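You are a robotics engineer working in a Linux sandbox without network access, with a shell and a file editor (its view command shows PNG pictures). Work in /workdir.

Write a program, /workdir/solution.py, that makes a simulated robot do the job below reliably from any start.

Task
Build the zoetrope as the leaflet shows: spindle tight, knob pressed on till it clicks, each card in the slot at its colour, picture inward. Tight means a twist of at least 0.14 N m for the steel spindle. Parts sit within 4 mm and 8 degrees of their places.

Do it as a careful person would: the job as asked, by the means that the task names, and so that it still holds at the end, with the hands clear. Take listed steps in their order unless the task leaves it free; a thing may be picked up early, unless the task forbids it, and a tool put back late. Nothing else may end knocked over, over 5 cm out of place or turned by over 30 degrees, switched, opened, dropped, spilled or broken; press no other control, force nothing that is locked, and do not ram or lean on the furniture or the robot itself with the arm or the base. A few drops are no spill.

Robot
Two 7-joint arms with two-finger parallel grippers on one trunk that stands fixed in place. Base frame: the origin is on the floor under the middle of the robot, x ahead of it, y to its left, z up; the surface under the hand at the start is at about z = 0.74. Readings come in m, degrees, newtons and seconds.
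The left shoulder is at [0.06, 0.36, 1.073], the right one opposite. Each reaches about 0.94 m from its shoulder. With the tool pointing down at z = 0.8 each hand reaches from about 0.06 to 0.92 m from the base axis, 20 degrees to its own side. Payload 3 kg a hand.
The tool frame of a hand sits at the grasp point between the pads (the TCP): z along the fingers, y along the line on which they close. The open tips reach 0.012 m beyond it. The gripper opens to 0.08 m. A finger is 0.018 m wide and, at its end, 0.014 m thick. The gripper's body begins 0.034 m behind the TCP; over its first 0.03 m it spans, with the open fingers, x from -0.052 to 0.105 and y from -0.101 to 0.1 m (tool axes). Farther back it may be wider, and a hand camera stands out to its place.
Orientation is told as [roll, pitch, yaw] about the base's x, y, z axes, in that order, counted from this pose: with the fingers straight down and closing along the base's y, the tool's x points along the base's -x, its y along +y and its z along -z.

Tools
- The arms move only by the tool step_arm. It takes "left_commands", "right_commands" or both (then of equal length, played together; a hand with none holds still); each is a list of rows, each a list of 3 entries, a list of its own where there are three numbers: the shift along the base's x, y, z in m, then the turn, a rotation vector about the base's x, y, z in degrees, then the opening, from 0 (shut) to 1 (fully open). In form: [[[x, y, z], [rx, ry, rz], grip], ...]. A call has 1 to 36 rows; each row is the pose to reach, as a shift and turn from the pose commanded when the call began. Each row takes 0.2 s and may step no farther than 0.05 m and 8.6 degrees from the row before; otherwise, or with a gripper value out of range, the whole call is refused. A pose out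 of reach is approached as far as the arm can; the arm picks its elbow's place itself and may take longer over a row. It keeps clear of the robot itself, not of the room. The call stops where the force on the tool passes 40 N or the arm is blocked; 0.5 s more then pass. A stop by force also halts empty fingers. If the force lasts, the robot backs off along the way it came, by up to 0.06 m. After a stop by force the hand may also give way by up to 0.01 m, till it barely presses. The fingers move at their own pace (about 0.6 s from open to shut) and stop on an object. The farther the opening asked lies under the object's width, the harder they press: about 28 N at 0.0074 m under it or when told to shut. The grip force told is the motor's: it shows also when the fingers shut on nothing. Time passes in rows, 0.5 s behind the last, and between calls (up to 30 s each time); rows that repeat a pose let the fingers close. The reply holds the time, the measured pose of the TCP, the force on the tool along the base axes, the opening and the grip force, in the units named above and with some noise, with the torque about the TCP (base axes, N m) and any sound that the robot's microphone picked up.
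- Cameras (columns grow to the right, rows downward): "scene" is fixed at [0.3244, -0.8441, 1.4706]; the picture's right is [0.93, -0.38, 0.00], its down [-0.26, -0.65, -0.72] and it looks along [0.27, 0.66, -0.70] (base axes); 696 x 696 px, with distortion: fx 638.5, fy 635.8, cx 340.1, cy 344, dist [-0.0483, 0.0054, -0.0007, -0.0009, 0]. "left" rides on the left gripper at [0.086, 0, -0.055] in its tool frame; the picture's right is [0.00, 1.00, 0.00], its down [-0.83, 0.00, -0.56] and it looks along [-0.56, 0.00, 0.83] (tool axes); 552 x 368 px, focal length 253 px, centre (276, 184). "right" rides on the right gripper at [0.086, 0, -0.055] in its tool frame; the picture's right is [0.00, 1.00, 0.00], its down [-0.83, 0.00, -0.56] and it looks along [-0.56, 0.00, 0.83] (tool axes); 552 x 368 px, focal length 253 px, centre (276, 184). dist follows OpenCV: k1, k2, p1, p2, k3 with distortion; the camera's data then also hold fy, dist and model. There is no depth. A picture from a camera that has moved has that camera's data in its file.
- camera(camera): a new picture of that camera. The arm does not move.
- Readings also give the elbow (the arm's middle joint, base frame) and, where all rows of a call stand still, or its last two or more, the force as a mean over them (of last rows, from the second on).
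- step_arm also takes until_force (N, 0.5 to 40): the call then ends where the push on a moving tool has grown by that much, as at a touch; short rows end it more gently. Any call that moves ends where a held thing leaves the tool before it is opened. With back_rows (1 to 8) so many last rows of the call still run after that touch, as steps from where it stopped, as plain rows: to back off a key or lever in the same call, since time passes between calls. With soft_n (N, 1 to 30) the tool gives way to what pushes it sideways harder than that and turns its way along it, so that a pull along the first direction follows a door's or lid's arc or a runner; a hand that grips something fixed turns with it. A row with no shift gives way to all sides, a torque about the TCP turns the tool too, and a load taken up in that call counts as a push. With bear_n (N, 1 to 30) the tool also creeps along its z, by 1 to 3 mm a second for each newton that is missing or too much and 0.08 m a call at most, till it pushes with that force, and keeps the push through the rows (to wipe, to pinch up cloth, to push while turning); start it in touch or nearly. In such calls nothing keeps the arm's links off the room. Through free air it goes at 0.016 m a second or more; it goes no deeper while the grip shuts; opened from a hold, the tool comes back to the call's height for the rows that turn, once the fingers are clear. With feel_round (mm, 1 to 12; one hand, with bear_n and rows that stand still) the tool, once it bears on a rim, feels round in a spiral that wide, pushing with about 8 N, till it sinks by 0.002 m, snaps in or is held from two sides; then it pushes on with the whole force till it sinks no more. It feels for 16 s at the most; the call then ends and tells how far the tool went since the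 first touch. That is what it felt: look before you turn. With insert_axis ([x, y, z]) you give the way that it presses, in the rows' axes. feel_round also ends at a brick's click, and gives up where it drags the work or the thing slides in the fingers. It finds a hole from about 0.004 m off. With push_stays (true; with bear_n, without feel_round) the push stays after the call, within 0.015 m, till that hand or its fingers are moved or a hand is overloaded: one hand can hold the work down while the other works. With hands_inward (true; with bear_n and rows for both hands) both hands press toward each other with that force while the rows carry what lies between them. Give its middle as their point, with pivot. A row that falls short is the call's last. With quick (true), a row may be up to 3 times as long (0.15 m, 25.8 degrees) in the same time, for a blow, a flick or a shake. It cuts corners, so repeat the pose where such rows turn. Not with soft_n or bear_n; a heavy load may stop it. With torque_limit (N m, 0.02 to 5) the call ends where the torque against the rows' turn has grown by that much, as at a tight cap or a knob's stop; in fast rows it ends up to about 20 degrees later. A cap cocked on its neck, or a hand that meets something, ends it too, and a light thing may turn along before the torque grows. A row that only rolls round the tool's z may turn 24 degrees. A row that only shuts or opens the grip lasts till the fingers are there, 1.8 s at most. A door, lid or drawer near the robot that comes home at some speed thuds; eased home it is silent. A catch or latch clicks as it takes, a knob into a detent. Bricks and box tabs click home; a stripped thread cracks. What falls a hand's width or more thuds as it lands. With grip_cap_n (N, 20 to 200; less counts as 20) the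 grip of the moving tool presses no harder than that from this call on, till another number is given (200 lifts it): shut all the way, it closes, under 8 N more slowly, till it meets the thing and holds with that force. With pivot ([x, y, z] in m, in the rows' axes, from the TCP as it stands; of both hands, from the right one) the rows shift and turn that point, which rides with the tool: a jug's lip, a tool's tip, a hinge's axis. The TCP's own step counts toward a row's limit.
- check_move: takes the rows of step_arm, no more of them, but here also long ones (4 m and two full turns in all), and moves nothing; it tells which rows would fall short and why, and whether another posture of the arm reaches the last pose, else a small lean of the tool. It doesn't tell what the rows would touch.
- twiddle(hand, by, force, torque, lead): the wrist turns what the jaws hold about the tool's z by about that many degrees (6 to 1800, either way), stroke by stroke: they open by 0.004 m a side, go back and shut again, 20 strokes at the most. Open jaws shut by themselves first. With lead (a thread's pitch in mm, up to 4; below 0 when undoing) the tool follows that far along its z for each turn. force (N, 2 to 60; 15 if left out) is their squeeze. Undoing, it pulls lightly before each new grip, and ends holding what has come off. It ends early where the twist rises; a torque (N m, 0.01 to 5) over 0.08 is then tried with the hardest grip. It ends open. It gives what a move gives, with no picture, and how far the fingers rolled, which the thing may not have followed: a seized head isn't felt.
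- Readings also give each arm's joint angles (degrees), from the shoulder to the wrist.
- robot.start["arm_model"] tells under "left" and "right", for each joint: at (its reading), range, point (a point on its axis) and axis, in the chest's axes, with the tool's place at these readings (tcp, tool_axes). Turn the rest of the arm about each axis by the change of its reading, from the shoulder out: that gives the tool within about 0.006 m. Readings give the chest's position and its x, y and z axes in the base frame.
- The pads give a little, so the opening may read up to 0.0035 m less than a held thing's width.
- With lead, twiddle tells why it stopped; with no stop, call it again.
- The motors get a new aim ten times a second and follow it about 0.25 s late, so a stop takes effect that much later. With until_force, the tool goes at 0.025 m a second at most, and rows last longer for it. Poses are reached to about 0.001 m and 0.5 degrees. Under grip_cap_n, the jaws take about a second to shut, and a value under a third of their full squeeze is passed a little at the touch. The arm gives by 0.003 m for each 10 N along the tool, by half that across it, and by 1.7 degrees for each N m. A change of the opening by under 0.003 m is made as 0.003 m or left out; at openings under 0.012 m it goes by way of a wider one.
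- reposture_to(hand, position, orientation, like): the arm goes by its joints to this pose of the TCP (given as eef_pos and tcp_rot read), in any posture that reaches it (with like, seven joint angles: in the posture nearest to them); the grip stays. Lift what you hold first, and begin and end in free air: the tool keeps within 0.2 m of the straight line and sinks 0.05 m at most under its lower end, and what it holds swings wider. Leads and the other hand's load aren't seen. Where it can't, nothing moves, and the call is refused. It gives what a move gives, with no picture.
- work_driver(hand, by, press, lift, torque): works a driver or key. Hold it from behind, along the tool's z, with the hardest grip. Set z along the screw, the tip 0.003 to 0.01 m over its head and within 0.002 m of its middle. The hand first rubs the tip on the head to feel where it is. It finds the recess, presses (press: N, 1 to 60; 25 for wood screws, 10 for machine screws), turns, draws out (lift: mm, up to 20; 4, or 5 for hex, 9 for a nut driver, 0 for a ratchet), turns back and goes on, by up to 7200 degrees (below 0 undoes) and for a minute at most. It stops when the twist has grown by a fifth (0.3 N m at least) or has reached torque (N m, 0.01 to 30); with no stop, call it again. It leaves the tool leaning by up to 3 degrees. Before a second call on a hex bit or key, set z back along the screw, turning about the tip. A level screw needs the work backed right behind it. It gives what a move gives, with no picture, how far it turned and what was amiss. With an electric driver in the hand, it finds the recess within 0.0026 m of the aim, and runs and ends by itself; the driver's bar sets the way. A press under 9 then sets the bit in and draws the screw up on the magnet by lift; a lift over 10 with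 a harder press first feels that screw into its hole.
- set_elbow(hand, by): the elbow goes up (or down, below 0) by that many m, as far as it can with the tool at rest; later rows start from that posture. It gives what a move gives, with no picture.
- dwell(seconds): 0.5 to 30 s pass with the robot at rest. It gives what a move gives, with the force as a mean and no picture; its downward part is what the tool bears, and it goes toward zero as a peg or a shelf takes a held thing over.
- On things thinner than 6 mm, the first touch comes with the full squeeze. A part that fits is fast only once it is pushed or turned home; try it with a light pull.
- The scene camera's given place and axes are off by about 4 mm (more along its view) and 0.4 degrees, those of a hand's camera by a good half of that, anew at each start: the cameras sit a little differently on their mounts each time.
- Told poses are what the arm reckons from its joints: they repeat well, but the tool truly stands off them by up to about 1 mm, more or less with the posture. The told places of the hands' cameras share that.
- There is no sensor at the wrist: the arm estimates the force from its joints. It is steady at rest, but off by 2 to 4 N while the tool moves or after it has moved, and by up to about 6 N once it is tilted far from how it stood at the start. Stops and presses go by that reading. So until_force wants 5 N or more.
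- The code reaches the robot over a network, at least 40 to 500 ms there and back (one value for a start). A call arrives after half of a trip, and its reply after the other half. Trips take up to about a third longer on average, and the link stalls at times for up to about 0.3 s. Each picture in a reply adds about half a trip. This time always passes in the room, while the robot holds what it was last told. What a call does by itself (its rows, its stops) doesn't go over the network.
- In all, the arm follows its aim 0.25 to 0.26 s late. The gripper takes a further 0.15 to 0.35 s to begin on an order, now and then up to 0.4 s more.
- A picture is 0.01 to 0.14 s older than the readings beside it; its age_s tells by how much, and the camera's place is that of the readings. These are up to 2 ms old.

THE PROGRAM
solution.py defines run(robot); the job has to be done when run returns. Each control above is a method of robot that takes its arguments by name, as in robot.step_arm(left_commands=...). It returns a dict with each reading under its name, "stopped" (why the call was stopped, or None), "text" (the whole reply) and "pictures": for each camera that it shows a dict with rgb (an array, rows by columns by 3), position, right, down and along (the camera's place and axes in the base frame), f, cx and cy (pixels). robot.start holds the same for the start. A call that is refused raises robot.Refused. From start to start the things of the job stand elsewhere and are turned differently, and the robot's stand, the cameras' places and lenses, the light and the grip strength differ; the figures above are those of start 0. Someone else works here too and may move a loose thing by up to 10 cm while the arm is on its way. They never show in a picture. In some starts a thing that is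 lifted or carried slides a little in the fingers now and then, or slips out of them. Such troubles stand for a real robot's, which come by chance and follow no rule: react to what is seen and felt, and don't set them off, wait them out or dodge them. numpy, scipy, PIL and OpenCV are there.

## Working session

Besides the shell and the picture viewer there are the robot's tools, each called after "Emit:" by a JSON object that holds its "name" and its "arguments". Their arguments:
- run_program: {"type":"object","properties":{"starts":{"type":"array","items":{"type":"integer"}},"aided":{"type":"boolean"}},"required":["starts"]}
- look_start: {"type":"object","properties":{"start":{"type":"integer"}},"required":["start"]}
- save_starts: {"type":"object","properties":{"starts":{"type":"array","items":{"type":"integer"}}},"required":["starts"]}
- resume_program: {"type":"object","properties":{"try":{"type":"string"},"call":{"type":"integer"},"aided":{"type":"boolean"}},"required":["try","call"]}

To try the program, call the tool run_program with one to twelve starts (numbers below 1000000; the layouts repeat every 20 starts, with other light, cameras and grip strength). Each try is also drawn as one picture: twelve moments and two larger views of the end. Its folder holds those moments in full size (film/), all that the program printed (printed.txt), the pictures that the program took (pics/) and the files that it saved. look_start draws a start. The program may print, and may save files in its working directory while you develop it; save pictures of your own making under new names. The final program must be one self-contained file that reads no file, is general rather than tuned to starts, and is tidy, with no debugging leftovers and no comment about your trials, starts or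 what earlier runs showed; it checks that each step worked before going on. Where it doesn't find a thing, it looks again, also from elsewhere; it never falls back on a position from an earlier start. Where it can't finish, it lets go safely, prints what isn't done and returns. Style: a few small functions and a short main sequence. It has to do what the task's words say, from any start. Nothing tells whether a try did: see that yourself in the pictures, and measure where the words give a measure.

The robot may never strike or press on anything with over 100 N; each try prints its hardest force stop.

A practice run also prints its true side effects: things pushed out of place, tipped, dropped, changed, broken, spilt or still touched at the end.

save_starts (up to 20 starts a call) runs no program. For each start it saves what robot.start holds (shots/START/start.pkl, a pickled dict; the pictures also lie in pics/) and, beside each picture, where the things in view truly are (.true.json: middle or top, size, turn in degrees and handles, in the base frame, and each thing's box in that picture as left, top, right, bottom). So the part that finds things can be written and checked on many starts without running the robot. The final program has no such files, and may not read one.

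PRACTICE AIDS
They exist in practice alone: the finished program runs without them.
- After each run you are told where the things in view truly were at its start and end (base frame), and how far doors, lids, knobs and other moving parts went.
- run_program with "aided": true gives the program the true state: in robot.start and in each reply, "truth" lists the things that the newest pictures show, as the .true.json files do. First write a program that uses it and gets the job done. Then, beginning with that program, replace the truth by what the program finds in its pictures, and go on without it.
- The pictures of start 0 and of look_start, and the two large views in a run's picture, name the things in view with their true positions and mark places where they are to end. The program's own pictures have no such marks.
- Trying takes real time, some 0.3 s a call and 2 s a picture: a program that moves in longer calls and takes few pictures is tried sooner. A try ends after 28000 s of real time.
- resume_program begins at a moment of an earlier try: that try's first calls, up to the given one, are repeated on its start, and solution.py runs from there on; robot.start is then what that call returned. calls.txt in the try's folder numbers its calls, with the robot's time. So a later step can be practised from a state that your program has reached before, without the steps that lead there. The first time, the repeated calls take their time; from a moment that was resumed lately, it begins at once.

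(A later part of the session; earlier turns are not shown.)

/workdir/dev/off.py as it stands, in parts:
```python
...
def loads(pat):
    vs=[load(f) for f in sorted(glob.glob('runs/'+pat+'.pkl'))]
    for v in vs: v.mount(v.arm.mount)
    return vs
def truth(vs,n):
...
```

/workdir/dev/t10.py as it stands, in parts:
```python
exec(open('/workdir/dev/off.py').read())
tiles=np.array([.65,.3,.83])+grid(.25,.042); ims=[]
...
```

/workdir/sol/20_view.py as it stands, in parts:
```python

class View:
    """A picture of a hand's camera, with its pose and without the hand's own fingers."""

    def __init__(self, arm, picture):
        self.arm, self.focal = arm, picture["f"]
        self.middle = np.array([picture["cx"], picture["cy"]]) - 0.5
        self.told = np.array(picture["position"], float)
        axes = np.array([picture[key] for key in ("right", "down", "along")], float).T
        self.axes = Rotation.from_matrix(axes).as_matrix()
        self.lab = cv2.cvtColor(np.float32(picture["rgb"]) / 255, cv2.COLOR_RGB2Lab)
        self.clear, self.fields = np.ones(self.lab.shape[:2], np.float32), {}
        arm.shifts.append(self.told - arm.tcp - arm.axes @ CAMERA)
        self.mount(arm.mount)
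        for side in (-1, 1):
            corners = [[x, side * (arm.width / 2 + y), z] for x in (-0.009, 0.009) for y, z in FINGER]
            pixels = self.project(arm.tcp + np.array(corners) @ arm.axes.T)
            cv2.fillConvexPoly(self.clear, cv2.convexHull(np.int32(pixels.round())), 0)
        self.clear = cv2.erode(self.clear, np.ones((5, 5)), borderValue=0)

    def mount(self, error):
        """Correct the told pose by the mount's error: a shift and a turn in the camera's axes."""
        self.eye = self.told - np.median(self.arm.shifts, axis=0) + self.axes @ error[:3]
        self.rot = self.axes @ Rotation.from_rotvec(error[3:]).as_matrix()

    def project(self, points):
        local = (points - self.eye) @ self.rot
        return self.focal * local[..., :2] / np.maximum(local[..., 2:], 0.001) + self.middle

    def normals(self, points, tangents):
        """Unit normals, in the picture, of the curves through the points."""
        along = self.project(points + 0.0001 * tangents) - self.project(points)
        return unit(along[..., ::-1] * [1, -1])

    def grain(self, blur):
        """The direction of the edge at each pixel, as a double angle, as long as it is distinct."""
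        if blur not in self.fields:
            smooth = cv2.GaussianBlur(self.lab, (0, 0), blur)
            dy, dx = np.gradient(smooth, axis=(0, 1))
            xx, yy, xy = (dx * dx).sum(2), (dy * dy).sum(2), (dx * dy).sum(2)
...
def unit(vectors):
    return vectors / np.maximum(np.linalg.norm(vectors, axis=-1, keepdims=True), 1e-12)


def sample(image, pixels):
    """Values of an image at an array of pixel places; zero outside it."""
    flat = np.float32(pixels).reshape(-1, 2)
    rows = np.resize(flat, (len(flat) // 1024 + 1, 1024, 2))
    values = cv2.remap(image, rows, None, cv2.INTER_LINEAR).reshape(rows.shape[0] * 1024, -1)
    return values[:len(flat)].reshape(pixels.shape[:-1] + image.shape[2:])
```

```bash
cd /workdir; cp sol/10_arm.py dev/old_10_arm.py; cat > sol/00_head.py <<'E'
"""Builds the zoetrope: spindle, brass ring, dish, knob, then the twelve cards.

Every part is found and measured with the hands' cameras, by fitting its outline to the pictures.
Lengths are in metres and angles in degrees; a tool's orientation is (yaw, pitch, roll).
"""
from collections import namedtuple

import cv2
import numpy as np
from scipy.optimize import least_squares, linear_sum_assignment
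from scipy.spatial.transform import Rotation

UP = np.array([0.0, 0.0, 1.0])
TABLE, BOARD, RACK_TOP = 0.74, 0.758, 0.83  # heights of the table, the boards and the racked cards
SEATS = {"spindle": 0.781, "ring": 0.793, "dish": 0.798, "knob": 0.838, "card": 0.887}  # origins' heights when built
SPINDLE_TIP, THREAD, PITCH, SLOT_RING = 0.84, 0.0085, 0.00125, 0.079
COLOURS = {  # in the leaflet's order, which is the dots' order clockwise; as L, a, b
    "red": (48, 59, 34), "orange": (64, 33, 57), "yellow": (82, -5, 73), "green": (51, -42, 30),
    "teal": (55, -29, -10), "blue": (40, 18, -53), "purple": (43, 39, -43), "pink": (74, 36, -5),
    "brown": (38, 15, 23), "grey": (61, -1, -3), "white": (89, 0, 0), "black": (23, 0, -2)}
TONES = np.array(list(COLOURS.values()), float)
CAMERA = np.array([0.0856, 0.0, -0.0546])  # in the tool frame
SIGHT = np.array([-0.5619, 0.0, 0.8272])
FINGER = [(0.0005, 0.0105), (0.014, 0.0105), (0.017, -0.008), (0.028, -0.028), (0.028, -0.045), (0.0005, -0.045)]


class Mishap(Exception):
    """A step did not go as it should; it may be tried again."""
E
cat > sol/10_arm.py <<'E'


def frame(yaw, pitch=0.0, roll=0.0):
    """Tool axes (columns) for the given angles; a pitch over 0 raises the camera's side."""
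    turn = Rotation.from_euler("ZYX", [yaw, pitch, roll], degrees=True)
    return turn.as_matrix() @ np.diag([-1.0, 1.0, -1.0])


def heading(vector):
    return np.degrees(np.arctan2(vector[1], vector[0]))


def wrapped(angle, middle=0.0):
    return middle + (angle - middle + 180) % 360 - 180


class Arm:
    """One arm: tracks its commanded pose, its camera's mount and what it holds."""

    def __init__(self, robot, side):
        self.robot, self.side, self.queue = robot, side, []
        self.sign = 1 if side == "right" else -1
        self.shoulder = np.array([0.06, -0.36 * self.sign, 1.073])
        self.mount, self.shifts, self.held = np.zeros(6), [], None
        self.read(robot.start)
        self.pos, self.rot, self.gap = self.tcp, self.axes, self.width
        self.ang = np.array(robot.start[side + "_tcp_rot"][::-1], float)

    def read(self, reply):
        get = lambda name: np.array(reply[f"{self.side}_{name}"], float)
        self.reply, self.width = reply, float(get("width"))
        self.tcp, self.axes = get("eef_pos"), frame(*get("tcp_rot")[::-1])
        self.force, self.torque = get("contact_force"), get("ft_torque")

    def easy_yaw(self, pos):
        """The yaw at which the wrist is in the middle of its range; it turns 160 degrees either way."""
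        return heading(pos - self.shoulder) + 45 * self.sign

    def reach(self, pos):
        return np.linalg.norm((pos - self.shoulder)[:2])

    def plan(self, pos=None, ang=None, gap=None, step=0.045, turn=8.3, hold=0):
        """Queue a straight leg that speeds up and slows down over two rows."""
        pos0, ang0, gap0 = self.queue[-1] if self.queue else (self.pos, self.ang, self.gap)
        pos = pos0 if pos is None else np.array(pos, float)
        ang = ang0 if ang is None else np.r_[ang, 0.0, 0.0][:3]
        gap = gap0 if gap is None else gap
        length = max(np.linalg.norm(pos - pos0) / step, np.linalg.norm(ang - ang0) / turn)
        for count in range(1, 999):
            share = np.minimum(np.minimum(np.arange(count), np.arange(count)[::-1]) + 1.0, 3.0)
            if length * share.max() <= share.sum():
                break
        for s in np.r_[np.cumsum(share) / share.sum(), np.ones(hold)]:
            self.queue.append((pos0 + s * (pos - pos0), ang0 + s * (ang - ang0), gap))
        return self

    def play(self, **options):
        """Send the queued rows. Tells whether they ended at a touch; any other stop is a mishap."""
        queue, self.queue = self.queue, []
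        while queue:
            count = 1
            while count < min(36, len(queue)) and np.linalg.norm(queue[count][1] - self.ang) < 175:
                count += 1
            part, queue, start = queue[:count], queue[count:], self.pos
            rows = [[list(pos - self.pos),
                     list(Rotation.from_matrix(frame(*ang) @ self.rot.T).as_rotvec(degrees=True)),
                     float(np.clip(gap / 0.08, 0, 1))] for pos, ang, gap in part]
            self.read(self.robot.step_arm(**{self.side + "_commands": rows}, **options))
            self.pos, self.ang, self.gap = part[-1]
            self.rot, stopped = frame(*self.ang), self.reply["stopped"]
            if stopped and "row's line" in stopped:
                way = unit(self.pos - start)
                self.pos = start + way * (way @ (self.tcp - start))
                return True
            if stopped:
                near = [np.linalg.norm(frame(*ang) - self.axes) for _, ang, _ in part]
                self.pos, self.rot, self.ang = self.tcp, self.axes, part[int(np.argmin(near))][1]
                raise Mishap(f"the {self.side} arm {stopped}")
        return False

    def move(self, pos=None, ang=None, gap=None, step=0.045, turn=8.3, hold=0, **options):
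        return self.plan(pos, ang, gap, step, turn, hold).play(**options)

    def resync(self):
        """In free air the commanded pose is the measured one, but for the motors' small error."""
        miss, twist = self.tcp - self.pos, Rotation.from_matrix(self.axes @ self.rot.T).as_rotvec()
        self.pos = self.pos + miss * (1.0 if np.linalg.norm(miss) > 0.0013 else 0.3)
        self.rot = Rotation.from_rotvec(twist * (1.0 if np.linalg.norm(twist) > 0.018 else 0.3)).as_matrix() @ self.rot

    def free(self, pos=None, ang=None, gap=None, step=0.045, turn=8.3):
        """A straight move that ends in free air."""
        self.move(pos, ang, gap, step, turn, hold=1)
        self.resync()

    def go(self, pos, ang, gap=None, over=0.92):
        """Travel: up to a safe height, across and down."""
        ang = np.r_[ang, 0.0, 0.0][:3]
        if np.linalg.norm((pos - self.pos)[:2]) > 0.015 or np.linalg.norm(ang - self.ang) > 15:
            if self.pos[2] < over - 0.005:
                self.plan([*self.pos[:2], over])
            if pos[2] < over - 0.005:
                self.plan([*pos[:2], over], ang, gap)
        self.free(pos, ang, gap)

    def touch(self, pos, force=6.0):
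        """Move slowly and straight till the tool meets something; tells whether it did."""
        return self.move(pos, step=0.005, until_force=force)

    def jaws(self, gap, **options):
        self.move(gap=gap, **options)

    def park(self):
        self.go(np.array([0.42, -0.4 * self.sign, 1.02]), [0], over=1.0)

    def look(self):
        return View(self, self.robot.camera(camera=self.side)["pictures"][self.side])

    def look_at(self, point, ang, distance):
        self.go(point - frame(*ang) @ (CAMERA + distance * SIGHT), ang, over=0.86)
        return self.look()

    def take(self, part):
        """Note a part as held: its pose in the tool frame, centred between the pads."""
        self.held = Part(part.shape, (part.pos - self.tcp) @ self.axes * [1, 0, 1], self.axes.T @ part.rot)

    def carried(self):
        """The held part, in the base frame."""
        return Part(self.held.shape, self.tcp + self.axes @ self.held.pos, self.axes @ self.held.rot)
E
cat > sol/30_shapes.py <<'E'


def circle(radius, height, middle=(0.0, 0.0)):
    """Points and tangents of a level circle."""
    angle = np.linspace(0, 2 * np.pi, int(np.clip(radius * 3000, 8, 96)), endpoint=False)
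    cos, sin = np.cos(angle), np.sin(angle)
    return np.c_[middle[0] + radius * cos, middle[1] + radius * sin, height + 0 * cos, -sin, cos, 0 * cos]


def line(start, end):
    """Points and tangents of a straight edge."""
    start, end = np.array(start, float), np.array(end, float)
    count = int(np.linalg.norm(end - start) / 0.002) + 1
    share = (np.arange(count)[:, None] + 0.5) / count
    return np.c_[start + share * (end - start), np.tile(unit(end - start), (count, 1))]


def slot_side(index):
    """From the dish's middle toward the dot and slot of a colour, in the dish's frame."""
    angle = np.radians(-30.0 * index)
    return np.array([np.cos(angle), np.sin(angle), 0.0])


class Turned:
    """A turned part: its profile as (radius, height) in mm from the bottom up, and further rims."""

    def __init__(self, name, width, profile, rims=()):
        self.name, self.width = name, width
        self.profile, self.rims = np.array(profile) / 1000, np.array(rims) / 1000
        self.radius = self.profile[:, 0].max()

    def outline(self, eye):
        """The edges that show from the eye, in the part's own frame."""
        radius, height = self.profile.T
        faces = unit(np.diff(self.profile, axis=0)[:, ::-1] * [1, -1])
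        reach, side = np.hypot(*eye[:2]), np.arctan2(eye[1], eye[0])
        edges = [circle(*rim) for rim in self.rims]
        for k in range(1, len(radius) - 1):
            rim = circle(radius[k], height[k])
            sight = np.c_[rim[:, :2] @ eye[:2] / radius[k] - radius[k], eye[2] - rim[:, 2]]
            sharp = faces[k - 1] @ faces[k] < 0.6
            edges.append(rim[sharp | ((sight @ faces[k - 1] > 0) != (sight @ faces[k] > 0))])
        for k in np.flatnonzero(faces[:, 0] > 0.01):
            cos = (radius[k] - faces[k, 1] / faces[k, 0] * (eye[2] - height[k])) / (reach + 1e-9)
            for angle in side + np.arccos(cos) * np.array([-1, 1]) if abs(cos) < 1 else ():
                edges.append(line(*[[r * np.cos(angle), r * np.sin(angle), z] for r, z in self.profile[k:k + 2]]))
        edges = np.vstack(edges)
        ray = edges[:, None, :3] + unit(eye - edges[:, :3])[:, None] * np.geomspace(0.001, 0.13, 40)[:, None]
        wall = np.interp(ray[..., 2], height + 1e-7 * np.arange(len(height)), radius)
        return edges[(np.hypot(ray[..., 0], ray[..., 1]) > wall - 0.0003).all(1)]

    def hull(self):
        """Points all over the part."""
        sides = np.vstack([line([*a, 0], [*b, 0]) for a, b in zip(self.profile, self.profile[1:])])
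        return np.vstack([circle(r, z)[::2, :3] for r, z in sides[::2, :2]])


class Dish:
    """The dish, told by its twelve dots and the top of its hub; its origin is under its middle."""
    name, width, radius = "dish", 0.03, 0.088

    def outline(self, eye):
        return np.vstack([circle(0.01, 0.0055, 0.056 * slot_side(k)) for k in range(12)] + [circle(0.015, 0.0295)])

    def hull(self):
        return np.vstack([circle(r, z)[:, :3] for r, z in [(0.088, 0.018), (0.076, 0.018), (0.015, 0.03)]])


class Card:
    """A card: its origin is in its top edge, y runs along that edge and the picture faces -x."""
    name, width, radius = "card", 0.002, 0.018

    def outline(self, eye):
        face = 0.001 * np.sign(eye[0])
        edges = [line([x, -0.018, 0], [x, 0.018, 0]) for x in (-face, face)]
        for y in (-0.018, 0.018):
            shown = (-face, face) if eye[1] / y > 1 else (face,)
            edges += [line([x, y, -0.07], [x, y, 0]) for x in shown] + [line([-face, y, 0], [face, y, 0])]
        return np.vstack(edges)

    def hull(self):
        return self.outline(np.array([-1.0, 0.0, 0.0]))[::2, :3]


FOOT = Turned("foot", 0.04, [(0, 4.5), (65, 4.5), (65, 12), (20, 24.4), (20, 34), (0, 34)], [(4.1, 34)])
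SPINDLE = Turned("spindle", 0.008, [(0, -16.5), (3.9, -16.5), (3.9, -6.3), (14.1, -6.3), (14.1, 6.3), (3.9, 6.3),
                                    (3.9, 58.4), (0, 58.4)])
RING = Turned("ring", 0.024, [(0, -5), (11, -5), (12, -4), (12, 4), (11, 5), (0, 5)],
              [(4.5, -5), (4.5, 5), (11, -5), (11, 5)])
KNOB = Turned("knob", 0.024, [(0, -9), (10.2, -9), (11.9, -7.2), (11.9, 2.6), (9.4, 8.4), (0, 8.4)],
              [(4.2, -9), (10.2, -9)])
DISH, CARD = Dish(), Card()


class Part:
    """A shape at a pose, with how well the pictures bear it out (0 to 1)."""

    def __init__(self, shape, pos, rot=np.eye(3), score=0.0):
        self.shape, self.pos, self.rot, self.score = shape, np.array(pos, float), rot, score
        self.axis = rot[:, 2]

    def at(self, local):
        return self.pos + np.asarray(local) @ self.rot.T

    def outline(self, view):
        edges = self.shape.outline((view.eye - self.pos) @ self.rot)
        return self.at(edges[:, :3]), edges[:, 3:] @ self.rot.T


def grid(span, step):
    steps = np.arange(-round(span / step), round(span / step) + 1) * step
    return np.stack(np.meshgrid(steps, steps, [0.0], indexing="ij"), -1).reshape(-1, 3)


def scan(part, views, shifts, blur=1.5):
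    """The part at that one of the shifts where the pictures' edges agree best with its outline."""
    total, seen, count = np.zeros(len(shifts)), 1e-6, 0
    for view in views:
        points, tangents = part.outline(view)
        nx, ny = view.normals(points, tangents).T
        lengths = np.linalg.norm(np.cross(tangents, unit(points - view.eye)), axis=1)
        pixels = view.project(points + shifts[:, None])
        total += (sample(view.grain(blur), pixels) * np.c_[nx * nx - ny * ny, 2 * nx * ny]).sum(2) @ lengths
        seen += sample(view.clear, pixels) @ lengths
        count = max(count, lengths.sum())
    scores = total / (seen + 0.25 * count)
    return Part(part.shape, part.pos + shifts[scores.argmax()], part.rot, scores.max())


def nearest_edges(view, points, tangents, reach):
    """For outline points: the picture's best edge across each, its normal and its weight."""
    pixels, normals = view.project(points), view.normals(points, tangents)
    steps = np.arange(-reach - 1.5, reach + 1.6, 0.5)
    across = pixels[:, None] + steps[:, None] * normals[:, None]
    tones = sum(sample(view.lab, across + side * normals[:, None, ::-1] * [1, -1]) for side in (-1, 0, 1)) / 3
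    slope = np.linalg.norm(tones[:, 4:] - tones[:, :-4], axis=2)
    tops = (slope[:, 1:-1] >= slope[:, :-2]) & (slope[:, 1:-1] > slope[:, 2:])
    merit = tops * np.sqrt(slope[:, 1:-1]) * np.exp(-(steps[3:-3] / reach) ** 2)
    pick = merit.argmax(1) + 1
    low, top, high = (slope[np.arange(len(pick)), pick + k] for k in (-1, 0, 1))
    offset = steps[pick + 2] + np.clip(0.25 * (high - low) / np.maximum(2 * top - low - high, 1e-6), -1, 1)
    weight = (merit.max(1) > 0) * np.minimum(top / 12, 1) * (sample(view.clear, pixels) > 0.99)
    return pixels + offset[:, None] * normals, normals, weight


def fit(part, views, spread, axes=np.eye(3), calibrate=None, reaches=(6, 4, 3, 2, 2)):
    """Bring the part's outline onto the edges in the pictures.

    spread tells how far it may shift and turn along the axes; with calibrate, that arm's camera
    mount is fitted too.
    """
    spread = np.r_[spread[:3], np.radians(spread[3:]), [0.003] * 3, [0.008] * 3]
    free = np.flatnonzero(spread[:12 if calibrate else 6])

    def posed(values):
        change = np.zeros(12)
        change[free] = values * spread[free]
        if calibrate:
            calibrate.mount = change[6:]
        turn = Rotation.from_rotvec(axes @ change[3:6]).as_matrix()
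        return Part(part.shape, part.pos + axes @ change[:3], turn @ part.rot)

    def misses(values):
        moved = posed(values)
        rows = [((view.project(moved.at(local)) - pixels) * normals).sum(1) * weight
                for view, local, pixels, normals, weight in matches]
        rows = np.concatenate(rows) / (0.25 * reach)
        return np.r_[np.sign(rows) * np.sqrt(np.log1p(rows ** 2)), values]

    values = np.zeros(len(free))
    for reach in reaches:
        now, matches = posed(values), []
        for view in views:
            points, tangents = now.outline(view)
            matches.append((view, (points - now.pos) @ now.rot, *nearest_edges(view, points, tangents, reach)))
        values = least_squares(misses, values, method="lm", xtol=1e-4, ftol=1e-4).x
    return scan(posed(values), views, grid(0, 1), blur=1.0)
E
python - <<'E'
s=open('/workdir/sol/20_view.py').read()
a=s.index("class View:"); b=s.index("    def normals")
s=s[:a]+'''class View:
    """A picture of a hand's camera, with its pose and without the hand's own fingers."""

    def __init__(self, arm, picture):
        self.arm, self.focal = arm, picture["f"]
        self.middle = np.array([picture["cx"], picture["cy"]]) - 0.5
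        arm.shifts.append(picture["position"] - arm.tcp - arm.axes @ CAMERA)
        self.told = np.array(picture["position"], float)
        self.axes = Rotation.from_matrix(np.array([picture[key] for key in ("right", "down", "along")]).T).as_matrix()
        self.lab = cv2.cvtColor(np.float32(picture["rgb"]) / 255, cv2.COLOR_RGB2Lab)
        self.clear, self.fields, self.mount = np.ones(self.lab.shape[:2], np.float32), {}, None
        for side in (-1, 1):
            corners = [[x, side * (arm.width / 2 + y), z] for x in (-0.009, 0.009) for y, z in FINGER]
            pixels = self.project(arm.tcp + np.array(corners) @ arm.axes.T)
            cv2.fillConvexPoly(self.clear, cv2.convexHull(np.int32(pixels.round())), 0)
        self.clear = cv2.erode(self.clear, np.ones((5, 5)), borderValue=0)

    @property
    def eye(self):
        """The camera's place, with its mount's error and its offset from the tool's readings taken out."""
        if self.mount is not self.arm.mount:
            self.mount = self.arm.mount
            self.place = self.told - np.mean(self.arm.shifts[:12], axis=0) + self.axes @ self.mount[:3]
            self.rot = self.axes @ Rotation.from_rotvec(self.mount[3:]).as_matrix()
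        return self.place

    def project(self, points):
        local = (points - self.eye) @ self.rot
        return self.focal * local[..., :2] / np.maximum(local[..., 2:], 0.001) + self.middle

'''+s[b:]
open('/workdir/sol/20_view.py','w').write(s)
s=open('/workdir/dev/off.py').read()
s=s.replace("    for v in vs: v.mount(v.arm.mount)\n","    for v in vs: v.mount=None\n")
open('/workdir/dev/off.py','w').write(s)
E
```

```text
(no output)
```

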